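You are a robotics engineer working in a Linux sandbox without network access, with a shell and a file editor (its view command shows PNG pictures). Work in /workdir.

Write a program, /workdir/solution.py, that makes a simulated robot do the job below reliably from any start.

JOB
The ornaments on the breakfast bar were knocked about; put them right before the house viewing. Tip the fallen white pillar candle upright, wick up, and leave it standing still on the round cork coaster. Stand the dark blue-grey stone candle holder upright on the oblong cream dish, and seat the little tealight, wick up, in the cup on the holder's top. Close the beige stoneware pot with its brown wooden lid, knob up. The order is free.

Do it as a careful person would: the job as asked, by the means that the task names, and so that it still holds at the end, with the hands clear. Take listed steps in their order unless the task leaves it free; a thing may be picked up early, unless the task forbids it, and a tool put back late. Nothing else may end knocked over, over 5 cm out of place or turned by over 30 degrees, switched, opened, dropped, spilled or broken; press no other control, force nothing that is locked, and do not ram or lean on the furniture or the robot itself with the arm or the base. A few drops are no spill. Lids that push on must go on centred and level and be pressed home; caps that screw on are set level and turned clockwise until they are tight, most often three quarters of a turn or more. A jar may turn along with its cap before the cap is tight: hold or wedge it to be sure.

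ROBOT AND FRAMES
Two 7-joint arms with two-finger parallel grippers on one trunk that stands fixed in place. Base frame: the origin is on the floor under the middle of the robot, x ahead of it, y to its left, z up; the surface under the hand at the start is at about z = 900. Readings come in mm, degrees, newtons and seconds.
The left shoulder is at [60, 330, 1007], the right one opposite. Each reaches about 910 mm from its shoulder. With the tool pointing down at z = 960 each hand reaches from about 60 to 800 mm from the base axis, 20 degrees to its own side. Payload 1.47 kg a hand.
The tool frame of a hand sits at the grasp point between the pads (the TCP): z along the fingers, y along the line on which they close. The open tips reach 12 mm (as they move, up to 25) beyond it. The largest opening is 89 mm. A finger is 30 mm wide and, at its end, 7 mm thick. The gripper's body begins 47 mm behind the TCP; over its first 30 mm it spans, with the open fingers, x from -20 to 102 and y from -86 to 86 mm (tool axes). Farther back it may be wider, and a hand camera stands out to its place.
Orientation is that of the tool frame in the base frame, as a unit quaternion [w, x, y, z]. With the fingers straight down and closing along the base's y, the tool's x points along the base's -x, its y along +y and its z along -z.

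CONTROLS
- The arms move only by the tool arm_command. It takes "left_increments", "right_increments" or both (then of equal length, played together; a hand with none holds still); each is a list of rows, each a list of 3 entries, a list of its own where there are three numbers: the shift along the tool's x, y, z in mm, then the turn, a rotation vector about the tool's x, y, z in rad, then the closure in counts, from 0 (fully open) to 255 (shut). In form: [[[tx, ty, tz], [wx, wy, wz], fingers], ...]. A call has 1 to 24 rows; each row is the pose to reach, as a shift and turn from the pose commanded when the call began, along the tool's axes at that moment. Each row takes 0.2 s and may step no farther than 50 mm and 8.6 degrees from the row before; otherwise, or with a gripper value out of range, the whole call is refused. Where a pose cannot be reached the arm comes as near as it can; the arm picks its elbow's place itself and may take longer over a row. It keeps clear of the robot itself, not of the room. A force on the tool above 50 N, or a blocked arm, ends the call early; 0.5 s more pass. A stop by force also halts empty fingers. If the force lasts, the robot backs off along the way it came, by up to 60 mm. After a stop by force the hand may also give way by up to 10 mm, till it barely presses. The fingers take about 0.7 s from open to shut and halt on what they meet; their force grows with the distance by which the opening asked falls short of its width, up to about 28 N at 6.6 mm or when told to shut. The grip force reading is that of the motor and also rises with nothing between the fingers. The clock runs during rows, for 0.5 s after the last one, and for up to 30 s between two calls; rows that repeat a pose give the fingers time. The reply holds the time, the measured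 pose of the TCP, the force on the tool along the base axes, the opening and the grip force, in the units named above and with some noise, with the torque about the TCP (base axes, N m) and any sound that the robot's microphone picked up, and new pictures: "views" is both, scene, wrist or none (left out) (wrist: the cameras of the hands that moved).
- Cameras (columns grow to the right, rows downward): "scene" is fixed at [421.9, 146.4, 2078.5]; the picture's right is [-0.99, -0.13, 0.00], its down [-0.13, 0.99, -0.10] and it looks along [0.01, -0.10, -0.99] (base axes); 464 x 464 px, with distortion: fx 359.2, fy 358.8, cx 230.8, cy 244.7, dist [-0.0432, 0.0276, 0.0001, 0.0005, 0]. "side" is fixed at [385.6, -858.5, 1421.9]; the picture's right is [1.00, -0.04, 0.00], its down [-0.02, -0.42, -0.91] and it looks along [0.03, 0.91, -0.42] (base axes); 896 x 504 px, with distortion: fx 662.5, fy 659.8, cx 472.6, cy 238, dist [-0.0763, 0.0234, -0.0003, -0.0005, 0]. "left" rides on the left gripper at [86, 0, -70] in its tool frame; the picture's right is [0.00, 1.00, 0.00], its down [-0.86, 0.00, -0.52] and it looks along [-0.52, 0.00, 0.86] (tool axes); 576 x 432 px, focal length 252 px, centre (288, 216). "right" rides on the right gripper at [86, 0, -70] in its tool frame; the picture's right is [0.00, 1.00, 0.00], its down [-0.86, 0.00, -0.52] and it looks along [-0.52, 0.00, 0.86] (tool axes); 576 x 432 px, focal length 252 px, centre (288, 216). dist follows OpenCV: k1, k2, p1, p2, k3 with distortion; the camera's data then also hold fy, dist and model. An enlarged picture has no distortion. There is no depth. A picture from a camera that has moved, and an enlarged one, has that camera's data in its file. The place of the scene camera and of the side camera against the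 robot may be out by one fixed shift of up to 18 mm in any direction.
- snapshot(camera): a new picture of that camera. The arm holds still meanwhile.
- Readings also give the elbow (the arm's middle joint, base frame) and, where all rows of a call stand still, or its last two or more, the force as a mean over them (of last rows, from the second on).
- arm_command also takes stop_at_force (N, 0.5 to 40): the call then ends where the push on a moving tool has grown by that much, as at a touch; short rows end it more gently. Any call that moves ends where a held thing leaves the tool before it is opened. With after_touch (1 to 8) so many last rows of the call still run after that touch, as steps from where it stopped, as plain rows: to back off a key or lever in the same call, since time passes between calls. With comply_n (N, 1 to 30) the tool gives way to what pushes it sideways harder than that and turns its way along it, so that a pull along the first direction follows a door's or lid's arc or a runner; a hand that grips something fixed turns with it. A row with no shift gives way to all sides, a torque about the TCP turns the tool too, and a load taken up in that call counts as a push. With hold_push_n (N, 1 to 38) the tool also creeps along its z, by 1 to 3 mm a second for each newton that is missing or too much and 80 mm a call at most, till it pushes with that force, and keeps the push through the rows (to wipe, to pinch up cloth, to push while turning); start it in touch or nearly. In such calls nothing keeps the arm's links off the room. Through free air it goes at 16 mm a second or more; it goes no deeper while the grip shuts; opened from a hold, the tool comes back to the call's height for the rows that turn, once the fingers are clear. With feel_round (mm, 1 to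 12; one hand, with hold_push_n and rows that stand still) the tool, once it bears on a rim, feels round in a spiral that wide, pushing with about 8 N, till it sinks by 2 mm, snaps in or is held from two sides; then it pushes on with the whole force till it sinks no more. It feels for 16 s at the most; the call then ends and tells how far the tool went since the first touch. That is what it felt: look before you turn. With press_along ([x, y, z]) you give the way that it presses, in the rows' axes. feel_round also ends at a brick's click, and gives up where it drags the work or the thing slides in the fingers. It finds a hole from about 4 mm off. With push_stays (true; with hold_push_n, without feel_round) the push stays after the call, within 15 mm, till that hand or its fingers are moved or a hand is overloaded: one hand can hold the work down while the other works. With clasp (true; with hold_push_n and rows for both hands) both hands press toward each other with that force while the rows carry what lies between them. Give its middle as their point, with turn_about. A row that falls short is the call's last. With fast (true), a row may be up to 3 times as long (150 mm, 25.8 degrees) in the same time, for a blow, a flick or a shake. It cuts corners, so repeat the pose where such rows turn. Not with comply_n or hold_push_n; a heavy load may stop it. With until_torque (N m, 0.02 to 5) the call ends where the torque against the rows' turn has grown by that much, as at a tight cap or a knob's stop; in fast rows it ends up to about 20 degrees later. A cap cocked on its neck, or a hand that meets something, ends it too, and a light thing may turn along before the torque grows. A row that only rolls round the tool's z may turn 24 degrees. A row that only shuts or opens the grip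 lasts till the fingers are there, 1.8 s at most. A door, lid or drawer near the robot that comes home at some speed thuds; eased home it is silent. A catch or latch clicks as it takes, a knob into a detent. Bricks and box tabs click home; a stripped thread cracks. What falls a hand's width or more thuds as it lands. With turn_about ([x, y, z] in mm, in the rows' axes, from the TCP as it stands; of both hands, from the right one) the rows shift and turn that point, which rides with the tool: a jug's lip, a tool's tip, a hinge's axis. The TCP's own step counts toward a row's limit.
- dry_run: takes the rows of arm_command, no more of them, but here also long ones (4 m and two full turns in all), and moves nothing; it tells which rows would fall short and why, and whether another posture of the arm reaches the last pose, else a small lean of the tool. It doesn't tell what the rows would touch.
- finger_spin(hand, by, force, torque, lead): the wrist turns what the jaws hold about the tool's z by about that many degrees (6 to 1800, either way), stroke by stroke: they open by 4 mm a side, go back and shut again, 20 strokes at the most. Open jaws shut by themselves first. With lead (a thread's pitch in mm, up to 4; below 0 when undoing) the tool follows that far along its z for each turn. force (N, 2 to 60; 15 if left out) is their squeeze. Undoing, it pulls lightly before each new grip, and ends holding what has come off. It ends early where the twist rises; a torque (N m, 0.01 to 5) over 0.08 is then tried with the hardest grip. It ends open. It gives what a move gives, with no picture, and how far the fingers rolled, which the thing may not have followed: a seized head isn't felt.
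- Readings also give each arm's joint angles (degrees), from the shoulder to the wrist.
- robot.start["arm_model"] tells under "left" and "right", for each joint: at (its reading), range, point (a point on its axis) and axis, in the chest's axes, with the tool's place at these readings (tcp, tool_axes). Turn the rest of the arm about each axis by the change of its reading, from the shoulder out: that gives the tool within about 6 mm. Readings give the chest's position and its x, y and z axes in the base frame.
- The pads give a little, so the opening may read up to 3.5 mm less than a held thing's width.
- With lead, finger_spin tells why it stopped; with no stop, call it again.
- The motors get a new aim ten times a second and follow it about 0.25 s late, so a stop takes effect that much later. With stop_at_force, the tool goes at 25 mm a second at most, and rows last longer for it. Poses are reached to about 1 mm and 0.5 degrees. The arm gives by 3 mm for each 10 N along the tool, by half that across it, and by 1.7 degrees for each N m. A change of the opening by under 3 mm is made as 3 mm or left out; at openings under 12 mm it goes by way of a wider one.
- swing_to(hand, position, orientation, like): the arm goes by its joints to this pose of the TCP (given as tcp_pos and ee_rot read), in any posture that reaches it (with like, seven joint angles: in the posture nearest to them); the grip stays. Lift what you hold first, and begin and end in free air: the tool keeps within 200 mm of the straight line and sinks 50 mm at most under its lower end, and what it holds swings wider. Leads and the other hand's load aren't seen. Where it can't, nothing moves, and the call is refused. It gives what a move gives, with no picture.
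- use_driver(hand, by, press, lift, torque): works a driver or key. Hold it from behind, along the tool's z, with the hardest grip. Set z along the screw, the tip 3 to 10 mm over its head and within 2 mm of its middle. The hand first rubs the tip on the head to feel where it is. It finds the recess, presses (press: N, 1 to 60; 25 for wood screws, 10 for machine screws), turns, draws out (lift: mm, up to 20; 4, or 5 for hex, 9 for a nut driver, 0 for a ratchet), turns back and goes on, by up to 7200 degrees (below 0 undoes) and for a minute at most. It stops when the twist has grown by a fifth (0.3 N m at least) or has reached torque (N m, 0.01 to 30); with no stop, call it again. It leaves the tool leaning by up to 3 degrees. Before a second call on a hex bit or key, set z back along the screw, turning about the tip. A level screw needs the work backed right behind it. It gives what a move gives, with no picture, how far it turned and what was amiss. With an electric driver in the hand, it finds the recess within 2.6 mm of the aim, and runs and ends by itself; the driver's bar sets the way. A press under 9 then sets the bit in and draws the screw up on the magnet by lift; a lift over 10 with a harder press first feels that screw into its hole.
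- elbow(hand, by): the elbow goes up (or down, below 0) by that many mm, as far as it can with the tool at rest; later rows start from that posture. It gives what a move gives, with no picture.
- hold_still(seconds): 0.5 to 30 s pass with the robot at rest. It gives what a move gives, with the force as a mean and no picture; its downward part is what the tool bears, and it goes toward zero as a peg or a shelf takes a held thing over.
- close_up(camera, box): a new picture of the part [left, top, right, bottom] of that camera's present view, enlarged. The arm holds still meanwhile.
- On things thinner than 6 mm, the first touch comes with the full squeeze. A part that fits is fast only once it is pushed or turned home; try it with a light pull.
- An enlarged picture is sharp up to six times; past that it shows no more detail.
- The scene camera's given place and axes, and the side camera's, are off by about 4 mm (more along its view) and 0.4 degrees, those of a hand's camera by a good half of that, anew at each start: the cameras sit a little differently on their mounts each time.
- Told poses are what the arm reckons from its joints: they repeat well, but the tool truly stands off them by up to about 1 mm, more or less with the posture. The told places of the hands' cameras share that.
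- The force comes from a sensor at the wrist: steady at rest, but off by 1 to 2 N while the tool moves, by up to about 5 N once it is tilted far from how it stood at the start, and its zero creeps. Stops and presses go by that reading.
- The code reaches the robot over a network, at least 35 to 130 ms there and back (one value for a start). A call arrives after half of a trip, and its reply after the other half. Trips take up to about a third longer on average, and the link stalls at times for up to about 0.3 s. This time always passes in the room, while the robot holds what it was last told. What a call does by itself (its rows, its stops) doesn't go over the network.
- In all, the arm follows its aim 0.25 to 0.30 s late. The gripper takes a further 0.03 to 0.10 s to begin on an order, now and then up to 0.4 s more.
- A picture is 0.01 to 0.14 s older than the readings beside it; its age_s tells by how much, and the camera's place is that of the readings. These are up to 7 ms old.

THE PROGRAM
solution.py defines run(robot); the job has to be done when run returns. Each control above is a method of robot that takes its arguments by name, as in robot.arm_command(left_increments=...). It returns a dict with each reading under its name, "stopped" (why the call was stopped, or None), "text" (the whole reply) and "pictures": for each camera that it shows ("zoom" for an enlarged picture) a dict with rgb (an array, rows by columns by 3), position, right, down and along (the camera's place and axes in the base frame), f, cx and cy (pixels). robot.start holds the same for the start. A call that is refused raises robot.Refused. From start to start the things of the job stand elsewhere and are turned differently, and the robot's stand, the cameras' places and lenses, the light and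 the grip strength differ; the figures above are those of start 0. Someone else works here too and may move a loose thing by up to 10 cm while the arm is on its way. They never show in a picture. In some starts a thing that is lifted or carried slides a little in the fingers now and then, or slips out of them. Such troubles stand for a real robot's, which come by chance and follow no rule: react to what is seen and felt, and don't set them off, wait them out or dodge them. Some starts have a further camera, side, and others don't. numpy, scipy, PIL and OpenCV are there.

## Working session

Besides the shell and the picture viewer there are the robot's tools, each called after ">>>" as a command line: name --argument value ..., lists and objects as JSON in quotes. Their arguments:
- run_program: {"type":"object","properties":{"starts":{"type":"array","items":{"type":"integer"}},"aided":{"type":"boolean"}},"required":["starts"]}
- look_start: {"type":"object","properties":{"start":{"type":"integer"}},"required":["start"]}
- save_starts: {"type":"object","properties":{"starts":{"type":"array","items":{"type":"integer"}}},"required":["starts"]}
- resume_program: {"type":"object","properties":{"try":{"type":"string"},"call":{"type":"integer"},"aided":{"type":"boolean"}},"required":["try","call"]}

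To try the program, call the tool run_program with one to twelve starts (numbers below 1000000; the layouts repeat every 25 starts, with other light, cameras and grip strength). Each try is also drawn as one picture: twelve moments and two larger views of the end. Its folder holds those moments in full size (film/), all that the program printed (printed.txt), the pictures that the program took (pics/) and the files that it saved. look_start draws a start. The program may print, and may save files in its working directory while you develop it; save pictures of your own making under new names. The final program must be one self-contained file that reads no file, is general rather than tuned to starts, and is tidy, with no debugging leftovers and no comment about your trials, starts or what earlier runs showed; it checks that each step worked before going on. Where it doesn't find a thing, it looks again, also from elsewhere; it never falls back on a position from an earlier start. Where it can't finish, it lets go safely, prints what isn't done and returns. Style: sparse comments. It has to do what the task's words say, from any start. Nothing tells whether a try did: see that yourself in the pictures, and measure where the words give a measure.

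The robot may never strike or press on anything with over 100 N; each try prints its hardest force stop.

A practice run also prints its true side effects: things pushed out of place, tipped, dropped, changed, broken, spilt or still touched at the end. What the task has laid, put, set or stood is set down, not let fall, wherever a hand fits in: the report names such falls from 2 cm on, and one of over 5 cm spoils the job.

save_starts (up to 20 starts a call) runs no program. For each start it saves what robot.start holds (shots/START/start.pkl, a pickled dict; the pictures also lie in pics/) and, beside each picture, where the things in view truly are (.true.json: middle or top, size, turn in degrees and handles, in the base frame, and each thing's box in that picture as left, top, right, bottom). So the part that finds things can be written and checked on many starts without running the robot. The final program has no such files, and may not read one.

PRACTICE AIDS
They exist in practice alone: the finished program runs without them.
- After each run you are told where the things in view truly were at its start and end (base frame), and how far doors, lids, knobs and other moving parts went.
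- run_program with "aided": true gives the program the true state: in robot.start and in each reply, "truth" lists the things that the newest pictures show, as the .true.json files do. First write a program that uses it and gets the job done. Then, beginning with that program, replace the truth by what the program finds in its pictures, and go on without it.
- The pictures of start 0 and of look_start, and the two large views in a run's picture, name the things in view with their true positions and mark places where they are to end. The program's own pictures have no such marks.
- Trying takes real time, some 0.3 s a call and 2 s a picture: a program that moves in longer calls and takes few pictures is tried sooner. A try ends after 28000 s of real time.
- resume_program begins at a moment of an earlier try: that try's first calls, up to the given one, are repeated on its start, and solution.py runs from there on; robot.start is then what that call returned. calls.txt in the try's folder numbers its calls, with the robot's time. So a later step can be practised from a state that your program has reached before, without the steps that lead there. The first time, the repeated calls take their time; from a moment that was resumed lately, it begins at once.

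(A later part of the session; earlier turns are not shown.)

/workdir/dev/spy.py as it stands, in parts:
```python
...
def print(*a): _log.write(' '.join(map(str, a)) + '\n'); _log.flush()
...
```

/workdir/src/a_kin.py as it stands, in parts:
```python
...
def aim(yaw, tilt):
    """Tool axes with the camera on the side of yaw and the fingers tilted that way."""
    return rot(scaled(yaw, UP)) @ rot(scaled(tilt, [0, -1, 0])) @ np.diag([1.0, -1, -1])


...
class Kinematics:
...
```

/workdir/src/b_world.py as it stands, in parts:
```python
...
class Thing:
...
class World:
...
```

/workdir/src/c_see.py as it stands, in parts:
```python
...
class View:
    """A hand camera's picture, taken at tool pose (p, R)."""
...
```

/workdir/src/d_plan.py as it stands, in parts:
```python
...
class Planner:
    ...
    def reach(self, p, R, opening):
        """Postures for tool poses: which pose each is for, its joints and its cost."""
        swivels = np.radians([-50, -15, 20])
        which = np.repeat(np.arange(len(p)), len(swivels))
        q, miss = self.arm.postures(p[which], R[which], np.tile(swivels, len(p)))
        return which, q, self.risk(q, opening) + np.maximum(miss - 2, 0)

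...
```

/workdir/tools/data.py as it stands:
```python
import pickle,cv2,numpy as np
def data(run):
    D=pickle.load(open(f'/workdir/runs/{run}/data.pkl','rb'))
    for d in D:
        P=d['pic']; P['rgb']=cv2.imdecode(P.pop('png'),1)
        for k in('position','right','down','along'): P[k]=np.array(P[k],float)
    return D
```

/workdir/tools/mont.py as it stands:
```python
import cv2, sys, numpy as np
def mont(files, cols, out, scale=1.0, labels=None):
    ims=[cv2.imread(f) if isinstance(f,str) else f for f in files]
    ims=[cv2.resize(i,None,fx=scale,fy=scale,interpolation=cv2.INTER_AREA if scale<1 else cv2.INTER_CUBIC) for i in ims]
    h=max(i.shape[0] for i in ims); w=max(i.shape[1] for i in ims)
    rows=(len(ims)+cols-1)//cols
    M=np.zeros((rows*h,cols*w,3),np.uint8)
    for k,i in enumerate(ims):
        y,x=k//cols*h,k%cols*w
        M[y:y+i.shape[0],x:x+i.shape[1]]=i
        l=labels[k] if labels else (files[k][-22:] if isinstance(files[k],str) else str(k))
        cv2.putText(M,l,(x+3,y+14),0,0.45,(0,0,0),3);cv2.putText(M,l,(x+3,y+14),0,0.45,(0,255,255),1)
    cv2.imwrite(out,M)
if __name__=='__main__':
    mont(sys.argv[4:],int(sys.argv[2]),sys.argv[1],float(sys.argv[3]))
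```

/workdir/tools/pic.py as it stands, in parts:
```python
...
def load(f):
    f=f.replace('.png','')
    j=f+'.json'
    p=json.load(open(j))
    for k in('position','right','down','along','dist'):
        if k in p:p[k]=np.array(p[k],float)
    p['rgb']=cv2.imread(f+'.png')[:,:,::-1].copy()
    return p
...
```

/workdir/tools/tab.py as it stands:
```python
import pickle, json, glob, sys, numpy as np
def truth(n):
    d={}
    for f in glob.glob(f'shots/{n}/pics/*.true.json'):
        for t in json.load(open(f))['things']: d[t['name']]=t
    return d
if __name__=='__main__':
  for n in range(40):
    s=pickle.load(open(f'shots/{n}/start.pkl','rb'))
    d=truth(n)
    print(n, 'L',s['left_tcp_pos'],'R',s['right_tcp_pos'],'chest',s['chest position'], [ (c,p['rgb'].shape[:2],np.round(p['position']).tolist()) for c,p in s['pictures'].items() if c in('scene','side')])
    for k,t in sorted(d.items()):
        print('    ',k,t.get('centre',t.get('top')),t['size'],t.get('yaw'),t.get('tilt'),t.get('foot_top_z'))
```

```bash
cd /workdir; cat runs/012_start1/log.txt | cut -c1-220; echo; cat runs/012_start2/log.txt | cut -c1-220
```

```text
  search#3 t=42 c=6 0.67 0.66 0.55 0.55 0.44* 0.39* 0.37* candle [608.3  -0.  932.3] lean 89.7 ERR [ 1.3  1.  -1.7] true tilt 90
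  search#3 t=42 c=2 0.76 0.76 0.76 0.39 0.37 0.34* 0.30* dish [357.7 -94.4 908.1] lean 0.0 ERR [ 0.7 -0.4  0.1] true tilt 0
  search#3 t=42 c=2 0.50 0.49 0.48 0.48 0.48 0.47 0.47 0.00* holder [ 687.1 -371.   961.7] lean 0.0 ERR [ 3.1  1.  -0.3] true tilt 0
  search#3 t=42 c=1 0.47 0.37 0.26 0.20* 0.14* 0.13* 0.11* pot [314.2 425.9 937.2] lean 0.0 ERR [-0.8 -1.1  0.2] true tilt 0
  search#3 t=42 c=1 0.61 0.61 0.20* 0.18* 0.15* 0.15* 0.14* coaster [516.7 287.7 903.2] lean 0.0 ERR [0.7 0.7 0.2] true tilt 0
  search#3 t=42 c=1 0.46 0.24* 0.22* 0.18* 0.17* 0.16* 0.15* 0.10* lid [ 552.6 -134.8  915.7] lean 0.0 ERR [ 2.6  0.2 -0.3] true tilt 0
  search#3 t=42 c=1 0.57 0.20* 0.20* 0.19* 0.15* 0.14* 0.06* 0.00* tealight [446.3  23.8 907.7] lean 0.0 ERR [ 0.3 -0.2 -0.3] true tilt 0
    wick_mark#5 t=42 c=0 2.6 axis [-0.  1.  0.] facing 0.59
    wick_mark#7 t=42 c=0 0.8 axis [ 0. -1. -0.] facing 0.58
  find_wick#7 t=42 c=0 candle [608.3  -0.  932.3] lean 89.7 ERR [ 1.3  1.  -1.7] true tilt 90 axis [-0.  1.  0.]
survey#7 t=42 c=14 undone candle lid holder tealight
choose#7 t=42 c=0 == candle left cost 0.5 yaw -90 tilt 32
      rating 0.71 candle [607.5  -0.7 933.7] lean 89.6 ERR [ 0.5  0.3 -0.3] true tilt 90
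      rating 0.57 candle [607.7  -0.9 933.2] lean 89.6 ERR [ 0.7  0.1 -0.8] true tilt 90
take#9 t=80 c=0 width 65.3 candle [607.8  -0.9 933.2] lean 89.6 ERR [ 0.8  1.1 -0.8] true tilt 90
route#9 t=80 c=0 cost 0.4 turn 0 margin 55.0 bow 0
  in_grip#10 t=82 c=0 0.65 moved 1.0 candle [ 608.    -1.7 1009.8] lean 90.8 ERR [-0.   0.3 -1.2] true tilt 90
  check_target#10 t=82 c=0 0.13 sight 0.00 coaster [516.7 287.7 903.2] lean 0.0 ERR [0.7 0.7 0.2] true tilt 0
  route#10 t=82 c=0 cost 0.4 turn 0 margin 55.0 bow 0
  in_grip#11 t=85 c=0 0.58 moved 0.2 candle [ 544.8  201.6 1014.2] lean 27.4 ERR [ 0.8  1.6 -0.8] true tilt 27
  check_target#11 t=85 c=0 0.05 sight 0.00 coaster [516.7 287.7 903.2] lean 0.0 ERR [0.7 0.7 0.2] true tilt 0
  route#11 t=85 c=0 cost 0.4 turn 0 margin 55.0 bow 0
  in_grip#12 t=88 c=0 0.56 moved 1.1 candle [ 516.8  287.3 1013.6] lean 0.7 ERR [0.8 2.3 0.6] true tilt 1
  check_target#12 t=88 c=0 0.03 sight 0.20 coaster [516.7 287.7 903.2] lean 0.0 ERR [0.7 0.7 0.2] true tilt 0
  route#12 t=88 c=0 cost 0.3 turn 0 margin 22.0 bow 0
  in_grip#13 t=91 c=0 0.58 moved 0.2 candle [516.8 288.5 976.9] lean 0.7 ERR [ 0.8  1.5 -0.1] true tilt 2
  check_target#13 t=91 c=0 0.43 sight 0.32 coaster [516.7 288.1 903.5] lean 0.0 ERR [0.7 1.1 0.5] true tilt 0
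      stop: stopped in row 8 (left hand): the force on the tool changed by as much as was asked; the commanded pose now lies on the row's line, as far along as the tool got [516.9, 278.0, 997.9] F [0.2, 0.7, -2.0] w 64.7
  in_grip#14 t=95 c=0 0.53 moved 0.2 candle [516.9 287.4 966.3] lean 0.4 ERR [-0.1  2.4  0.3] true tilt 1
set_down#14 t=95 c=1 off [-0.1 -1.   0.3]
check_placed#15 t=99 c=0 0.55 in place True candle [517.1 286.5 965.7] lean 1.2 ERR [0.1 0.5 0.7] true tilt 0
  confirmed#19 t=135 c=1 cand 0.64/1 dish 0.75/0 hold 0.50/0 pot 0.46/0 coas 0.43/1 lid 0.45/0 teal 0.56/1
survey#19 t=135 c=1 undone lid holder tealight
choose#19 t=135 c=1 == lid left cost 1.5 yaw -60 tilt 9
      rating 0.58 lid [ 550.5 -135.1  915.7] lean 0.0 ERR [ 0.5 -0.1 -0.3] true tilt 0
      rating 0.42 lid [ 550.6 -135.4  915.6] lean 0.0 ERR [ 0.6 -0.4 -0.4] true tilt 0
take#21 t=161 c=0 width 18.8 lid [ 550.8 -135.3  915.6] lean 0.0 ERR [ 0.8 -1.3 -0.4] true tilt 0
route#21 t=161 c=0 cost 0.3 turn 0 margin 22.0 bow 73
  in_grip#22 t=162 c=0 0.54 moved 0.5 lid [ 550.8 -135.4  937.8] lean 0.1 ERR [-0.2 -0.4 -0.2] true tilt 0
  check_target#22 t=162 c=0 0.54 sight 0.00 pot [314.2 425.9 937.2] lean 0.0 ERR [-0.8 -1.1  0.2] true tilt 0
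  route#22 t=162 c=0 cost 0.3 turn 0 margin 22.0 bow 73
  in_grip#23 t=168 c=0 0.43 moved 0.5 lid [ 320.2  329.  1009.7] lean 0.4 ERR [ 0.2  0.  -1.3] true tilt 0
  check_target#23 t=168 c=0 0.43 sight 0.21 pot [314.2 425.9 937.2] lean 0.0 ERR [-0.8 -1.1  0.2] true tilt 0
  route#23 t=168 c=0 cost 0.3 turn 0 margin 22.0 bow 0
  in_grip#24 t=170 c=0 0.49 moved 0.2 lid [ 313.9  425.7 1008.3] lean 0.2 ERR [ 0.9 -0.3 -0.7] true tilt 0
  check_target#24 t=170 c=0 0.52 sight 0.32 pot [315.5 426.8 937.2] lean 0.0 ERR [ 0.5 -0.2  0.2] true tilt 0
  route#24 t=170 c=0 cost 0.3 turn 0 margin 22.0 bow 0
  in_grip#25 t=173 c=0 0.51 moved 0.2 lid [315.  425.8 997.4] lean 0.2 ERR [ 0.  -0.2 -1.6] true tilt 1
  check_target#25 t=173 c=0 0.51 sight 0.22 pot [315.5 426.8 937.2] lean 0.0 ERR [ 0.5 -0.2  0.2] true tilt 0
      stop: stopped in row 10 (left hand): the force on the tool changed by as much as was asked; the commanded pose now lies on the row's line, as far along as the tool got [317.2, 424.6, 1015.2] F [-0.2, 0.4, 0.3] w 18
  in_grip#26 t=177 c=0 0.54 moved 0.1 lid [315.7 427.4 984.8] lean 0.3 ERR [ 0.7 -0.6 -1.2] true tilt 0
set_down#26 t=177 c=1 off [ 0.2  0.7 -1.4]
check_placed#27 t=181 c=0 0.57 in place True lid [315.8 427.5 985.1] lean 0.8 ERR [ 0.8 -0.5 -0.9] true tilt 0
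  confirmed#31 t=217 c=1 cand 0.62/1 dish 0.76/0 hold 0.49/0 pot 0.38/1 coas 0.44/2 lid 0.55/1 teal 0.57/1
survey#31 t=217 c=1 undone holder tealight
choose#31 t=217 c=1 == holder right cost 0.4 yaw 47 tilt 45
      rating 0.58 holder [ 685.2 -371.4  961.8] lean 0.0 ERR [ 1.2  0.6 -0.2] true tilt 0
      stop: stopped in row 3 (right hand): the force on the tool changed by as much as was asked; the commanded pose now lies on the row's line, as far along as the tool got [666.3, -388.9, 1028.5] F [-0.4, -0.1, -0.1] w
Setback with the holder: stopped in row 3 (right hand): the force on the tool changed by as much as was asked; the commanded pose now lies on the row's line, as far along as the tool got
  confirmed#36 t=276 c=1 cand 0.65/1 dish 0.76/1 hold 0.50/2 pot 0.39/2 coas 0.47/1 lid 0.56/1 teal 0.59/1
survey#36 t=276 c=1 undone holder tealight
choose#36 t=276 c=1 == holder right cost 0.4 yaw 45 tilt 55
      rating 0.58 holder [ 685.1 -371.5  961.8] lean 0.0 ERR [ 1.1  0.5 -0.2] true tilt 0
      stop: stopped in row 3 (right hand): the force on the tool changed by as much as was asked; the commanded pose now lies on the row's line, as far along as the tool got [667.7, -389.0, 1018.2] F [-0.3, 0.2, -0.7] w 
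Setback with the holder: stopped in row 3 (right hand): the force on the tool changed by as much as was asked; the commanded pose now lies on the row's line, as far along as the tool got
  confirmed#41 t=336 c=1 cand 0.64/2 dish 0.76/0 hold 0.50/2 pot 0.36/2 coas 0.46/1 lid 0.56/2 teal 0.57/0
survey#41 t=336 c=1 undone holder tealight
choose#41 t=336 c=1 == holder right cost 0.4 yaw 45 tilt 55
      rating 0.57 holder [ 685.3 -371.6  961.8] lean 0.0 ERR [ 1.3  0.4 -0.2] true tilt 0
      stop: stopped in row 4 (right hand): the force on the tool changed by as much as was asked; the commanded pose now lies on the row's line, as far along as the tool got [671.0, -385.0, 1016.0] F [-0.7, 0.1, -0.6] w 
Setback with the holder: stopped in row 4 (right hand): the force on the tool changed by as much as was asked; the commanded pose now lies on the row's line, as far along as the tool got
  confirmed#46 t=396 c=1 cand 0.64/1 dish 0.77/0 hold 0.51/1 pot 0.38/1 coas 0.44/2 lid 0.57/1 teal 0.56/1
survey#46 t=396 c=1 undone holder tealight
choose#46 t=396 c=1 == holder right cost 0.4 yaw 45 tilt 55
      rating 0.59 holder [ 685.1 -371.3  961.7] lean 0.0 ERR [ 1.1  0.7 -0.3] true tilt 0
      stop: stopped in row 4 (right hand): the force on the tool changed by as much as was asked; the commanded pose now lies on the row's line, as far along as the tool got [673.8, -384.1, 1014.1] F [-0.4, -0.2, -0.6] w
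Setback with the holder: stopped in row 4 (right hand): the force on the tool changed by as much as was asked; the commanded pose now lies on the row's line, as far along as the tool got
  confirmed#51 t=457 c=1 cand 0.64/2 dish 0.77/0 hold 0.50/2 pot 0.37/2 coas 0.45/1 lid 0.55/1 teal 0.58/1
survey#51 t=457 c=1 undone holder tealight
choose#51 t=457 c=1 == holder right cost 0.4 yaw 45 tilt 55
      rating 0.58 holder [ 685.4 -371.5  961.7] lean 0.0 ERR [ 1.4  0.5 -0.3] true tilt 0
      stop: stopped in row 4 (right hand): the force on the tool changed by as much as was asked; the commanded pose now lies on the row's line, as far along as the tool got [674.4, -381.4, 1011.4] F [-0.8, -0.5, -0.8] w
Setback with the holder: stopped in row 4 (right hand): the force on the tool changed by as much as was asked; the commanded pose now lies on the row's line, as far along as the tool got
  confirmed#56 t=517 c=1 cand 0.64/1 dish 0.75/0 hold 0.50/2 pot 0.36/2 coas 0.46/1 lid 0.56/1 teal 0.56/0
survey#56 t=517 c=1 undone holder tealight
choose#56 t=517 c=1 == holder right cost 0.4 yaw 45 tilt 55
      rating 0.58 holder [ 685.3 -371.4  961.7] lean 0.0 ERR [ 1.3  0.6 -0.3] true tilt 0
      stop: stopped in row 5 (right hand): the force on the tool changed by as much as was asked; the commanded pose now lies on the row's line, as far along as the tool got [676.2, -380.7, 1010.7] F [-0.6, 0.0, -0.6] w 
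Setback with the holder: stopped in row 5 (right hand): the force on the tool changed by as much as was asked; the commanded pose now lies on the row's line, as far along as the tool got
  confirmed#61 t=578 c=1 cand 0.64/1 dish 0.75/0 hold 0.50/2 pot 0.38/2 coas 0.45/2 lid 0.55/2 teal 0.56/1
survey#61 t=578 c=1 undone holder tealight
Not done: holder, tealight

  search#3 t=42 c=6 0.68 0.68 0.68 0.57 0.57 0.53 0.38* candle [609.6   5.5 933.2] lean 88.7 ERR [ 3.6  0.5 -0.8] true tilt 90
  search#3 t=42 c=2 0.77 0.77 0.77 0.77 0.43 0.40* 0.37* dish [ 476.6 -104.5  908. ] lean 0.0 ERR [ 2.6 -0.5  0. ] true tilt 0
  search#3 t=42 c=2 0.48 0.47 0.46 0.46 0.45 0.45 0.45 0.00* holder [ 737.1 -374.1  961.8] lean 0.0 ERR [ 3.1 -2.1 -0.2] true tilt 0
  search#3 t=42 c=1 0.51 0.39 0.16* 0.16* 0.16* 0.15* 0.15* pot [388.8 223.8 937.3] lean 0.0 ERR [ 2.8 -0.2  0.3] true tilt 0
  search#3 t=42 c=1 0.57 0.57 0.21* 0.17* 0.16* 0.15* 0.14* coaster [540.8 274.8 903.2] lean 0.0 ERR [4.8 0.8 0.2] true tilt 0
  search#3 t=42 c=1 0.44 0.23* 0.19* 0.18* 0.18* 0.17* 0.16* lid [ 604.4 -136.6  915.9] lean 0.0 ERR [ 4.4 -1.6 -0.1] true tilt 0
  search#3 t=42 c=1 0.49 0.23* 0.22* 0.21* 0.21* 0.21* 0.20* 0.03* tealight [711.1 -19.1 907.7] lean 0.0 ERR [ 3.1 -1.1 -0.3] true tilt 0
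    wick_mark#5 t=42 c=0 3.6 axis [0. 1. 0.] facing 0.59
    wick_mark#7 t=42 c=0 0.8 axis [-0. -1. -0.] facing 0.58
  find_wick#7 t=42 c=0 candle [609.6   5.5 933.2] lean 88.7 ERR [ 3.6  0.5 -0.8] true tilt 90 axis [0. 1. 0.]
survey#7 t=42 c=14 undone candle lid holder tealight
choose#7 t=42 c=0 == candle left cost 0.5 yaw -91 tilt 31
      rating 0.73 candle [606.2   5.5 933.2] lean 89.8 ERR [ 0.2  0.5 -0.8] true tilt 90
      rating 0.66 candle [606.1   5.1 932.9] lean 89.8 ERR [ 0.1  0.1 -1.1] true tilt 90
take#9 t=78 c=0 width 64.3 candle [606.4   5.1 932.9] lean 89.8 ERR [-0.6  0.1 -1.1] true tilt 90
route#9 t=78 c=0 cost 0.4 turn 0 margin 55.0 bow 34
  in_grip#10 t=80 c=0 0.64 moved 0.2 candle [ 606.5    4.5 1011.8] lean 91.4 ERR [-0.5  0.5 -1.2] true tilt 90
  check_target#10 t=80 c=0 0.09 sight 0.00 coaster [540.8 274.8 903.2] lean 0.0 ERR [4.8 0.8 0.2] true tilt 0
  route#10 t=80 c=0 cost 0.4 turn 0 margin 55.0 bow 34
  in_grip#11 t=83 c=0 0.53 moved 0.1 candle [ 591.7  191.8 1014.1] lean 30.5 ERR [-0.3  0.8  0.1] true tilt 29
  check_target#11 t=83 c=0 0.51 sight 0.36 coaster [535.7 276.8 903.2] lean 0.0 ERR [-0.3  2.8  0.2] true tilt 0
  route#11 t=83 c=0 cost 0.4 turn 0 margin 55.0 bow 0
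  in_grip#12 t=85 c=0 0.53 moved 0.2 candle [ 535.8  277.2 1015.4] lean 0.5 ERR [-0.2  1.2  1.4] true tilt 1
  check_target#12 t=85 c=0 0.06 sight 0.22 coaster [535.7 276.8 903.2] lean 0.0 ERR [-0.3  2.8  0.2] true tilt 0
  route#12 t=85 c=0 cost 0.3 turn 0 margin 22.0 bow 0
  in_grip#13 t=89 c=0 0.49 moved 0.1 candle [535.3 277.  976.9] lean 0.2 ERR [0.3 1.  0.9] true tilt 1
  check_target#13 t=89 c=0 0.45 sight 0.31 coaster [536.3 274.5 903.7] lean 0.0 ERR [0.3 0.5 0.7] true tilt 0
      stop: stopped in row 8 (left hand): the force on the tool changed by as much as was asked; the commanded pose now lies on the row's line, as far along as the tool got [536.5, 266.8, 997.7] F [0.3, 0.7, -2.8] w 64.3
  in_grip#14 t=93 c=0 0.44 moved 0.1 candle [536.8 274.5 967.1] lean 0.2 ERR [-0.2  0.5  1.1] true tilt 1
set_down#14 t=93 c=1 off [ 0.7 -0.   0.9]
check_placed#15 t=96 c=0 0.54 in place True candle [537.  275.1 966.3] lean 1.0 ERR [-0.   1.1  1.3] true tilt 0
  confirmed#19 t=132 c=1 cand 0.63/3 dish 0.77/0 hold 0.47/0 pot 0.52/0 coas 0.45/4 lid 0.43/0 teal 0.50/1
survey#19 t=132 c=1 undone lid holder tealight
choose#19 t=132 c=1 == lid right cost 1.4 yaw 30 tilt 9
      rating 0.48 lid [ 601.2 -135.4  916. ] lean 0.0 ERR [ 1.2 -0.4  0. ] true tilt 0
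      rating 0.43 lid [ 601.2 -135.   916.3] lean 0.0 ERR [1.2 0.  0.3] true tilt 0
take#21 t=155 c=0 width 18.9 lid [ 601.5 -135.4  916.3] lean 0.3 ERR [ 1.5 -0.4  0.3] true tilt 0
route#21 t=155 c=0 cost 0.3 turn 0 margin 22.0 bow 0
  in_grip#22 t=156 c=0 0.48 moved 0.5 lid [ 601.  -134.7  950.4] lean 0.4 ERR [1.  0.3 0.4] true tilt 0
  check_target#22 t=156 c=0 0.48 sight 0.00 pot [388.8 223.8 937.3] lean 0.0 ERR [ 2.8 -0.2  0.3] true tilt 0
  route#22 t=156 c=0 cost 0.3 turn 0 margin 22.0 bow 0
  in_grip#23 t=160 c=0 0.47 moved 0.5 lid [ 437.   140.  1009.2] lean 0.4 ERR [1.  0.  0.2] true tilt 0
  check_target#23 t=160 c=0 0.58 sight 0.96 pot [387.  224.6 938.1] lean 0.0 ERR [1.  0.6 1.1] true tilt 0
  route#23 t=160 c=0 cost 0.3 turn 0 margin 22.0 bow 0
  in_grip#24 t=162 c=0 0.38 moved 0.4 lid [ 386.5  224.4 1010. ] lean 0.6 ERR [1.5 0.4 0. ] true tilt 0
  check_target#24 t=162 c=0 0.42 sight 0.39 pot [387.8 223.9 938.1] lean 0.0 ERR [ 1.8 -0.1  1.1] true tilt 0
  route#24 t=162 c=0 cost 0.4 turn 0 margin 22.0 bow 0
  in_grip#25 t=165 c=0 0.50 moved 0.2 lid [388.4 223.7 998.6] lean 0.3 ERR [ 1.4 -0.3  0.6] true tilt 1
  check_target#25 t=165 c=0 0.50 sight 0.25 pot [387.8 223.9 938.1] lean 0.0 ERR [ 1.8 -0.1  1.1] true tilt 0
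      stop: stopped in row 9 (right hand): the force on the tool changed by as much as was asked; the commanded pose now lies on the row's line, as far along as the tool got [389.8, 225.2, 1016.1] F [-0.3, 0.4, 0.1] w 18
  in_grip#26 t=168 c=0 0.50 moved 0.2 lid [387.5 223.8 986.4] lean 1.0 ERR [ 1.5 -0.2  0.4] true tilt 0
set_down#26 t=168 c=1 off [-0.7 -0.2 -0.8]
check_placed#27 t=172 c=0 0.53 in place True lid [388.  223.9 986.9] lean 0.7 ERR [ 2.  -0.1  0.9] true tilt 0
  confirmed#31 t=206 c=1 cand 0.63/3 dish 0.78/0 hold 0.47/0 pot 0.43/1 coas 0.44/4 lid 0.51/1 teal 0.51/0
survey#31 t=206 c=1 undone holder tealight
choose#31 t=206 c=0 == holder right cost 0.4 yaw 44 tilt 45
      rating 0.52 holder [ 735.4 -372.6  962. ] lean 0.0 ERR [ 1.4 -0.6 -0. ] true tilt 0
      stop: stopped in row 3 (right hand): the force on the tool changed by as much as was asked; the commanded pose now lies on the row's line, as far along as the tool got [719.7, -387.1, 1023.4] F [-1.6, 0.8, -1.0] w 
Setback with the holder: stopped in row 3 (right hand): the force on the tool changed by as much as was asked; the commanded pose now lies on the row's line, as far along as the tool got
  confirmed#36 t=264 c=1 cand 0.64/2 dish 0.78/1 hold 0.46/2 pot 0.42/0 coas 0.45/3 lid 0.53/1 teal 0.53/1
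survey#36 t=264 c=1 undone holder tealight
choose#36 t=264 c=0 == holder right cost 0.4 yaw 44 tilt 45
      rating 0.53 holder [ 735.  -372.4  962.1] lean 0.0 ERR [ 1.  -0.4  0.1] true tilt 0
      stop: stopped in row 4 (right hand): the force on the tool changed by as much as was asked; the commanded pose now lies on the row's line, as far along as the tool got [726.5, -381.1, 1014.3] F [-1.6, 0.9, -1.0] w 
Setback with the holder: stopped in row 4 (right hand): the force on the tool changed by as much as was asked; the commanded pose now lies on the row's line, as far along as the tool got
  confirmed#41 t=322 c=1 cand 0.63/3 dish 0.77/1 hold 0.48/2 pot 0.42/1 coas 0.46/3 lid 0.51/1 teal 0.51/1
survey#41 t=322 c=1 undone holder tealight
choose#41 t=322 c=0 == holder right cost 0.4 yaw 44 tilt 45
      rating 0.52 holder [ 735.1 -372.6  962.3] lean 0.0 ERR [ 1.1 -0.6  0.3] true tilt 0
      rating 0.54 holder [ 735.3 -372.3  962.4] lean 0.0 ERR [ 1.3 -0.3  0.4] true tilt 0
take#43 t=344 c=0 width 66.9 holder [ 735.4 -372.4  962.4] lean 0.0 ERR [ 0.4 -0.4  0.4] true tilt 0
route#43 t=344 c=0 cost 0.3 turn 22 margin 22.0 bow 134
  in_grip#44 t=346 c=0 0.45 moved 0.9 holder [ 671.  -434.2  983.8] lean 0.9 ERR [ 1.  -0.2  0.8] true tilt 0
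  check_target#44 t=346 c=0 0.10 sight 0.00 dish [ 476.6 -104.5  908. ] lean 0.0 ERR [ 2.6 -0.5  0. ] true tilt 0
  route#44 t=346 c=0 cost 0.3 turn 0 margin 22.0 bow 0
  in_grip#45 t=350 c=0 0.55 moved 0.4 holder [ 524.7 -187.2  994.9] lean 0.1 ERR [1.7 0.8 0.9] true tilt 1
  check_target#45 t=350 c=0 0.66 sight 0.59 dish [ 475.8 -102.7  908.3] lean 0.0 ERR [1.8 1.3 0.3] true tilt 0
  route#45 t=350 c=0 cost 0.3 turn 0 margin 22.0 bow 0
  in_grip#46 t=352 c=0 0.56 moved 0.3 holder [ 475.  -103.5  996. ] lean 0.3 ERR [ 1.   0.5 -0. ] true tilt 1
  check_target#46 t=352 c=0 0.46 sight 0.42 dish [ 475.1 -103.3  908.4] lean 0.0 ERR [1.1 0.7 0.4] true tilt 0
  route#46 t=352 c=0 cost 0.3 turn 0 margin 22.0 bow 0
  in_grip#47 t=355 c=0 0.56 moved 0.1 holder [ 475.4 -103.9  979.1] lean 0.1 ERR [1.4 0.1 0.1] true tilt 0
  check_target#47 t=355 c=0 0.43 sight 0.46 dish [ 475.4 -104.   908.6] lean 0.0 ERR [1.4 0.  0.6] true tilt 0
      stop: stopped in row 9 (right hand): the force on the tool changed by as much as was asked; the commanded pose now lies on the row's line, as far along as the tool got [470.5, -108.4, 1016.3] F [-1.5, 0.7, -4.7] w 
  in_grip#48 t=358 c=0 0.57 moved 0.1 holder [ 475.8 -103.4  969.1] lean 0.3 ERR [1.8 0.6 0.1] true tilt 0
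set_down#48 t=358 c=1 off [0.6 0.7 0.5]
check_placed#49 t=362 c=0 0.56 in place True holder [ 475.8 -103.8  968.3] lean 0.5 ERR [1.8 0.2 0.3] true tilt 0
  confirmed#53 t=397 c=1 cand 0.63/2 dish 0.75/1 hold 0.57/1 pot 0.43/1 coas 0.47/3 lid 0.52/0 teal 0.52/0
survey#53 t=397 c=1 undone tealight
choose#53 t=397 c=1 == tealight right cost 1.6 yaw 30 tilt 16
      rating 0.68 tealight [708.8 -19.3 907.7] lean 0.0 ERR [ 0.8 -1.3 -0.3] true tilt 0
      rating 0.50 tealight [708.5 -19.2 908. ] lean 0.0 ERR [ 0.5 -1.2  0. ] true tilt 0
take#55 t=422 c=0 width 37.8 tealight [708.1 -18.5 908. ] lean 0.0 ERR [ 0.1 -0.5 -1. ] true tilt 0
route#55 t=422 c=0 cost 0.3 turn 0 margin 22.0 bow 89
  in_grip#56 t=423 c=0 0.51 moved 1.9 tealight [708.8 -18.4 931.6] lean 0.4 ERR [ 0.8 -0.4  1.6] true tilt 0
  check_target#56 t=423 c=0 0.51 sight 0.00 holder [ 475.8 -103.8  968.3] lean 0.5 ERR [1.8 0.2 0.3] true tilt 0
  route#56 t=423 c=0 cost 0.3 turn 0 margin 22.0 bow 89
  in_grip#57 t=426 c=0 0.49 moved 0.4 tealight [ 591.5 -148.9 1006.1] lean 0.3 ERR [1.5 0.1 1.1] true tilt 1
  check_target#57 t=426 c=0 0.49 sight 0.29 holder [ 475.8 -103.8  968.3] lean 0.5 ERR [1.8 0.2 0.3] true tilt 0
  route#57 t=426 c=0 cost 0.2 turn 0 margin 22.0 bow 0
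  in_grip#58 t=428 c=0 0.60 moved 1.6 tealight [ 476.6 -103.5 1059.2] lean 1.1 ERR [1.6 0.5 2.2] true tilt 0
  check_target#58 t=428 c=0 0.49 sight 0.47 holder [ 475.4 -104.   968.2] lean 0.5 ERR [1.4 0.  0.2] true tilt 0
  route#58 t=428 c=0 cost 0.2 turn 0 margin 22.0 bow 0
  in_grip#59 t=431 c=0 0.62 moved 0.2 tealight [ 474.8 -103.1 1045. ] lean 0.5 ERR [1.8 0.9 2. ] true tilt 2
  check_target#59 t=431 c=0 0.50 sight 0.43 holder [ 475.6 -104.1  968.1] lean 0.5 ERR [ 1.6 -0.1  0.1] true tilt 0
      stop: stopped in row 8 (right hand): the force on the tool changed by as much as was asked; the commanded pose now lies on the row's line, as far along as the tool got [474.2, -106.1, 1058.7] F [-0.4, 0.5, 0.3] w 3
  in_grip#60 t=434 c=0 0.55 moved 0.1 tealight [ 475.7 -105.1 1035.4] lean 0.1 ERR [1.7 0.9 2.4] true tilt 1
  in_grip#61 t=436 c=0 0.60 moved 0.3 tealight [ 475.2 -104.8 1055.4] lean 0.1 ERR [2.2 0.2 2.4] true tilt 1
  check_target#61 t=436 c=0 0.48 sight 0.46 holder [ 475.3 -104.   968.1] lean 0.5 ERR [ 1.3 -0.   0.1] true tilt 0
  route#61 t=436 c=0 cost 0.2 turn 0 margin 22.0 bow 0
  in_grip#62 t=438 c=0 0.63 moved 0.1 tealight [ 474.5 -104.3 1045.3] lean 0.1 ERR [2.5 0.7 3.3] true tilt 1
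  check_target#62 t=438 c=0 0.52 sight 0.46 holder [ 475.4 -104.2  968. ] lean 0.5 ERR [ 1.4 -0.2  0. ] true tilt 0
      stop: stopped in row 8 (right hand): the force on the tool changed by as much as was asked; the commanded pose now lies on the row's line, as far along as the tool got [474.2, -105.7, 1058.7] F [-0.6, 0.5, 0.4] w 3
  in_grip#63 t=442 c=0 0.55 moved 0.3 tealight [ 476.  -104.5 1036.1] lean 0.3 ERR [2.  0.5 3.1] true tilt 1
  in_grip#64 t=443 c=0 0.59 moved 0.2 tealight [ 475.5 -104.5 1055.6] lean 0.1 ERR [2.5 0.5 2.6] true tilt 1
  check_target#64 t=443 c=0 0.49 sight 0.47 holder [ 475.4 -104.2  967.9] lean 0.5 ERR [ 1.4 -0.2 -0.1] true tilt 0
  route#64 t=443 c=0 cost 0.2 turn 0 margin 22.0 bow 0
  in_grip#65 t=446 c=0 0.62 moved 0.0 tealight [ 475.5 -104.6 1044.8] lean 0.1 ERR [2.5 0.4 2.8] true tilt 1
  check_target#65 t=446 c=0 0.52 sight 0.44 holder [ 475.3 -104.1  967.9] lean 0.5 ERR [ 1.3 -0.1 -0.1] true tilt 0
      stop: stopped in row 8 (right hand): the force on the tool changed by as much as was asked; the commanded pose now lies on the row's line, as far along as the tool got [473.5, -104.9, 1058.6] F [0.2, 0.9, 0.6] w 37
  in_grip#66 t=449 c=0 0.55 moved 0.5 tealight [ 475.4 -103.7 1036.2] lean 0.4 ERR [2.4 1.3 3.2] true tilt 1
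  in_grip#67 t=450 c=0 0.60 moved 0.4 tealight [ 474.6 -104.5 1055.9] lean 0.2 ERR [2.6 0.5 2.9] true tilt 1
  check_target#67 t=450 c=0 0.51 sight 0.49 holder [ 475.3 -104.1  967.8] lean 0.5 ERR [ 1.3 -0.1 -0.2] true tilt 0
  route#67 t=450 c=0 cost 0.2 turn 0 margin 22.0 bow 0
  in_grip#68 t=453 c=0 0.62 moved 0.2 tealight [ 474.2 -103.6 1044.8] lean 0.2 ERR [2.2 0.4 2.8] true tilt 1
  check_target#68 t=453 c=0 0.49 sight 0.45 holder [ 475.3 -104.   967.8] lean 0.5 ERR [ 1.3 -0.  -0.2] true tilt 0
      stop: stopped in row 8 (right hand): the force on the tool changed by as much as was asked; the commanded pose now lies on the row's line, as far along as the tool got [474.4, -105.8, 1058.5] F [0.1, 0.7, 0.3] w 37
  in_grip#69 t=457 c=0 0.55 moved 0.1 tealight [ 476.1 -104.7 1035.7] lean 0.1 ERR [2.1 0.3 2.7] true tilt 1
Setback with the tealight: the tealight does not come to rest
  confirmed#73 t=495 c=1 cand 0.62/2 dish 0.76/1 hold 0.54/2 pot 0.40/1 coas 0.42/3 lid 0.50/1 teal 0.03/7
  search#73 t=495 c=1 0.49 0.24* 0.23* 0.22* 0.21* 0.21* 0.21* 0.19* tealight [ 475.7 -105.9 1020.7] lean 0.0 ERR [ 1.7  0.1 -1.3] true tilt 0
survey#73 t=495 c=2 undone 
All is in place.
```

```bash
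cd /workdir && export OMP_NUM_THREADS=1 && cat >> tools/lab.py <<'EOF'
def data2(run):
    D=[]
    with open(f'/workdir/runs/{run}/data2.pkl','rb') as f:
        while True:
            try: D.append(pickle.load(f))
            except EOFError: break
    cal={d['side']:(d['mount'],d['bar']) for d in D if d['bar'] is not None}
    for d in D:
        d['pic']['rgb']=cv2.imdecode(d['pic'].pop('png'),1); d['mount'],d['bar']=cal[d['side']]
    return D
def V2(d):
    v=View(d['pic'],d['p'],d['R'],d['width'],d['mount'],d['bar']); v.rgb=d['pic']['rgb']; v.d=d; return v
def things_of(d): return {k:Thing(k,*t) for k,t in d['things'].items()}
def bgr(d): return (255*(d['pic']['rgb'][:,:,::-1]/255.)**.75).astype('uint8')
EOF
cat > dev/t13.py <<'EOF'
exec(open('/workdir/tools/lab.py').read())
D=data2('012_start1')
for d in D[:10]: print(d['n'],d['tag'],d['side'],d['p'],d['pic']['f'],d['pic']['cx'],d['pic']['cy'],np.array(d['pic']['along']))
mont([bgr(D[i]) for i in (0,1,2,3,5,7,32,37,57)],3,'dev/m1.png',1)
EOF
python dev/t13.py; ls runs/012_start1; grep -h -A12 '"leaf bunch"\|vase' runs/012_start1/pics/*.true.json | head -0; python - <<'EOF'
import json,glob
d={}
for f in glob.glob('/workdir/runs/012_start1/pics/*.true.json'):
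    for t in json.load(open(f))['things']: d[t['name']]=t
for k,t in d.items(): print(t)
EOF
```

```text
0 survey/tour left [ 384.6  130.1 1280.5] 252.1 288.0 216.0 [ 0.52 -0.   -0.86]
1 survey/tour left [ 384.7  430.  1279.9] 252.1 288.0 216.0 [ 0.52 -0.   -0.85]
2 survey/tour right [ 385.3 -129.8 1279.9] 252.1 288.0 216.0 [ 0.52  0.   -0.85]
3 survey/tour right [ 384.7 -430.2 1279.7] 252.1 288.0 216.0 [ 0.52  0.   -0.85]
4 survey/find_wick left [ 384.8  429.9 1280. ] 252.1 288.0 216.0 [ 0.52 -0.   -0.85]
5 survey/find_wick left [ 384.8  429.9 1280. ] 2094.0 1795.8 33.2 [ 0.52 -0.   -0.85]
6 survey/find_wick right [ 384.7 -430.2 1279.7] 252.1 288.0 216.0 [ 0.52  0.   -0.85]
7 survey/find_wick right [ 384.7 -430.2 1279.7] 2094.0 -1203.2 24.9 [ 0.52  0.   -0.85]
8 take/inspect left [608.9  66.4 998.6] 252.1 288.0 216.0 [ 0.01 -0.01 -1.  ]
9 take/inspect left [607.2  28.7 939.9] 252.1 288.0 216.0 [ 0.01 -0.01 -1.  ]
calls.txt
data2.pkl
film
film.png
log.txt
pics
printed.txt
solution.pygrep: runs/012_start1/pics/*.true.json: No such file or directory
```

View /workdir/dev/m1.png

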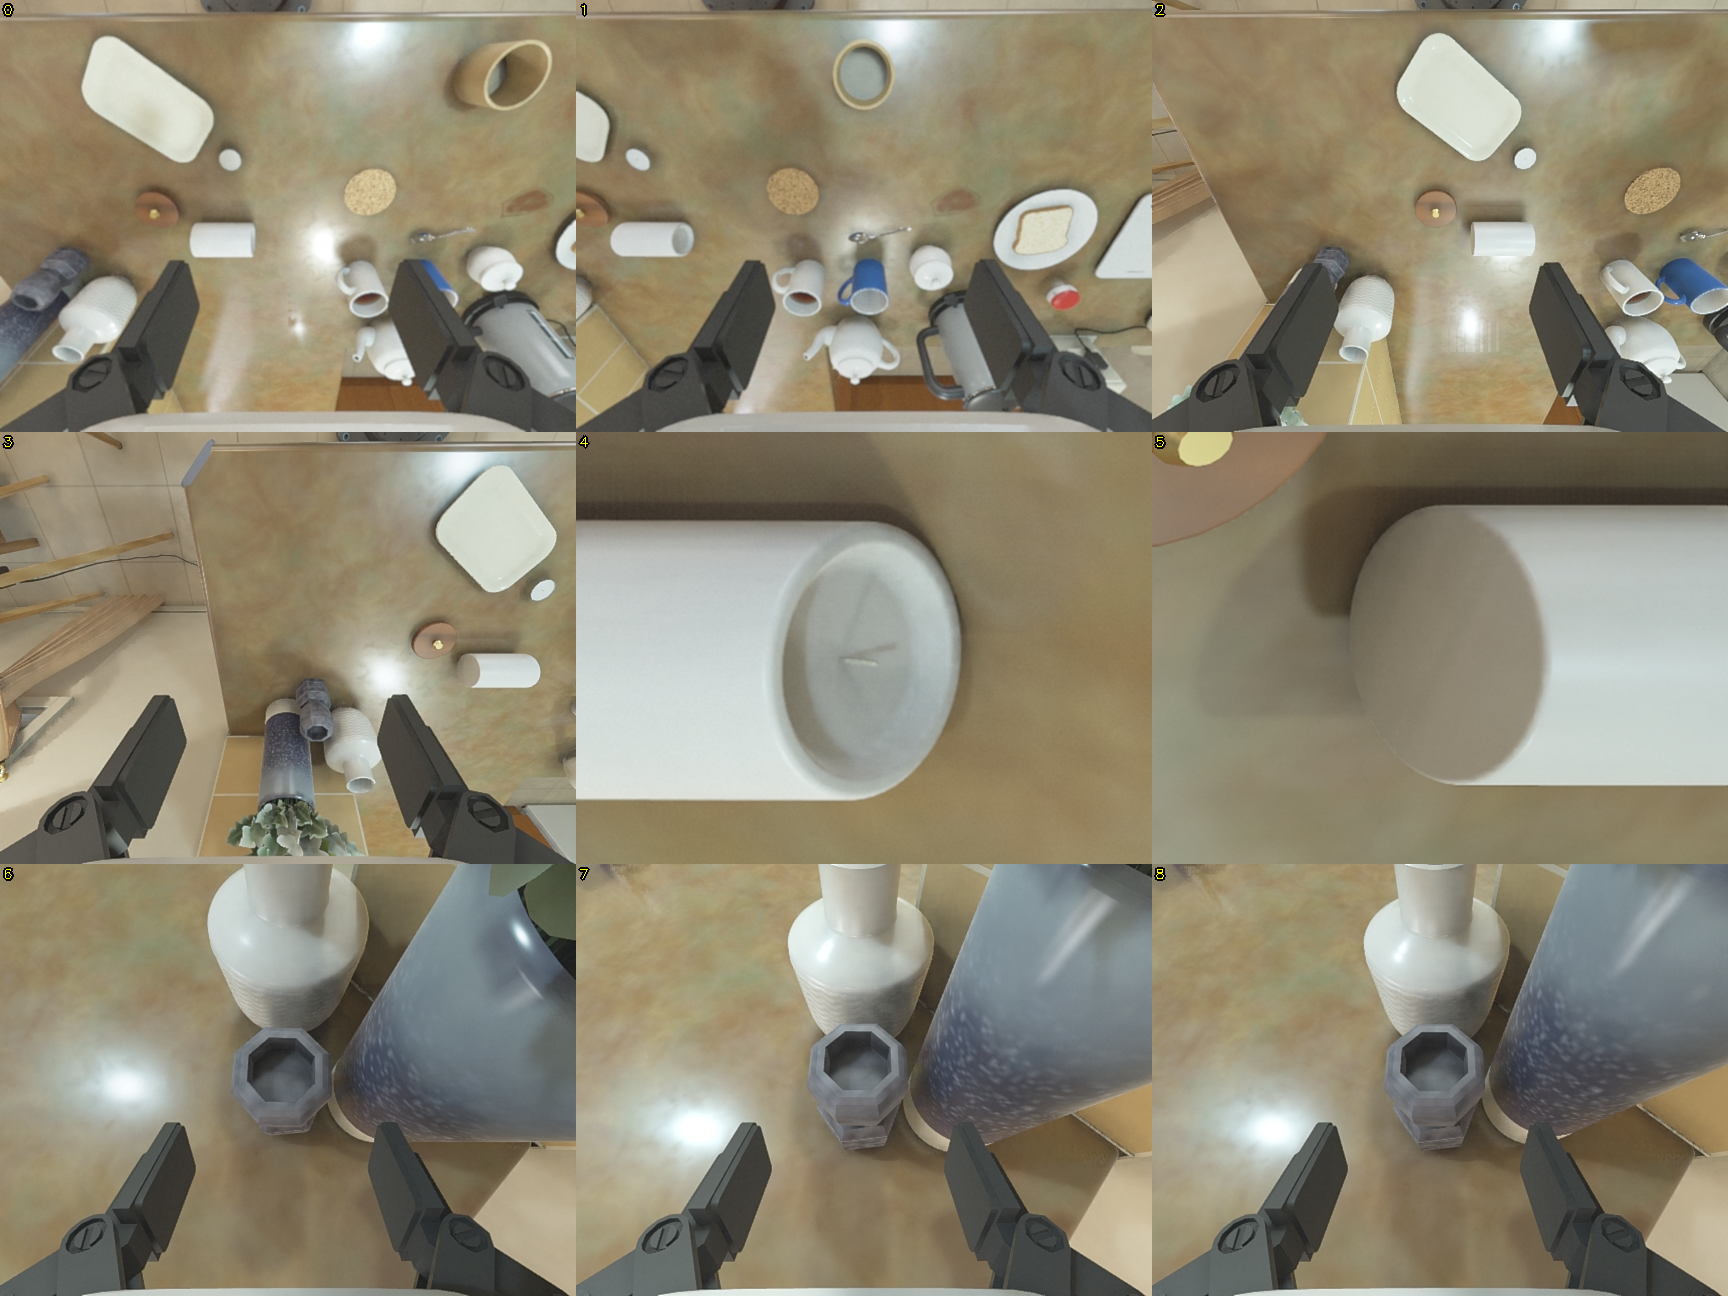

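```bash
cd /workdir && export OMP_NUM_THREADS=1 && cat > dev/t14.py <<'EOF'
exec(open('/workdir/tools/lab.py').read())
s=pickle.load(open('shots/0/start.pkl','rb'))
for side,sg in(('left',1),('right',-1)):
    arm=Kinematics(s['arm_model'][side],s['chest position']); P=Planner(World(),arm)
    for x,y,z,yaw,tilt in[(385,130,1280,180,0),(385,430,1280,180,0),(560,130,1280,180,0),(540,200,1260,0,31),(540,230,1260,0,45),(520,20,1260,-40,31),(450,300,1260,90,20),(450,300,1260,-90,10),(400,60,1260,-90,20),(420,330,1260,0,25)]:
        _,q,c=P.reach(np.array([[x,sg*y,z]],float),aim(np.radians([sg*yaw*1.]),np.radians([tilt*1.])),88.8)
        print(side,x,y,z,yaw,tilt,c,np.degrees(q[c.argmin()]).round())
EOF
python dev/t14.py
```

```text
left 385 130 1280 180 0 [0.17 0.11 0.09] [  53.   -4.  -20.   66.   -1.  117. -147.]
left 385 430 1280 180 0 [0.12 0.47 1.29] [-75. -18.  40.  75.  13. 118. 150.]
left 560 130 1280 180 0 [73.18 54.02 61.04] [   5.   21.   28.   47.   -9.  115. -148.]
left 540 200 1260 0 31 [0.01 0.01 0.01] [ 43. -14. -19.  94. -17.  71.  25.]
left 540 230 1260 0 45 [0.02 0.01 0.01] [ 38. -26. -16. 112. -27.  52.  30.]
left 520 20 1260 -40 31 [0.01 0.01 0.01] [ 53.  -3. -20.  84.   3.  68.  -7.]
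left 450 300 1260 90 20 [0.01 0.01 0.01] [-40.  -5.  53.  72. -17. 114.  96.]
left 450 300 1260 -90 10 [0.01 0.01 0.01] [ 20.  -6. -20.  74.   9. 112. -87.]
left 400 60 1260 -90 20 [0.01 0.01 0.01] [ 52.  -9. -20.  82.  14.  96. -55.]
left 420 330 1260 0 25 [0.03 0.01 0.01] [ 23. -35. -12. 107. -12.  83.  10.]
right 385 130 1280 180 0 [0.17 0.11 0.09] [  53.   -4.  -20.   66.   -1.  117. -147.]
right 385 430 1280 180 0 [0.12 0.46 1.28] [-75. -18.  40.  75.  13. 118. 150.]
right 560 130 1280 180 0 [73.27 54.02 61.31] [   5.   21.   28.   47.   -9.  115. -148.]
right 540 200 1260 0 31 [0.01 0.01 0.01] [ 43. -14. -19.  94. -17.  71.  25.]
right 540 230 1260 0 45 [0.02 0.01 0.01] [ 38. -26. -16. 112. -27.  52.  30.]
right 520 20 1260 -40 31 [0.01 0.01 0.01] [ 53.  -3. -20.  84.   3.  68.  -7.]
right 450 300 1260 90 20 [0.01 0.01 0.01] [-40.  -5.  53.  72. -17. 114.  96.]
right 450 300 1260 -90 10 [0.01 0.01 0.01] [ 20.  -6. -20.  74.   9. 112. -87.]
right 400 60 1260 -90 20 [0.01 0.01 0.01] [ 52.  -9. -20.  82.  14.  96. -55.]
right 420 330 1260 0 25 [0.03 0.01 0.01] [ 23. -35. -12. 107. -12.  83.  10.]
```

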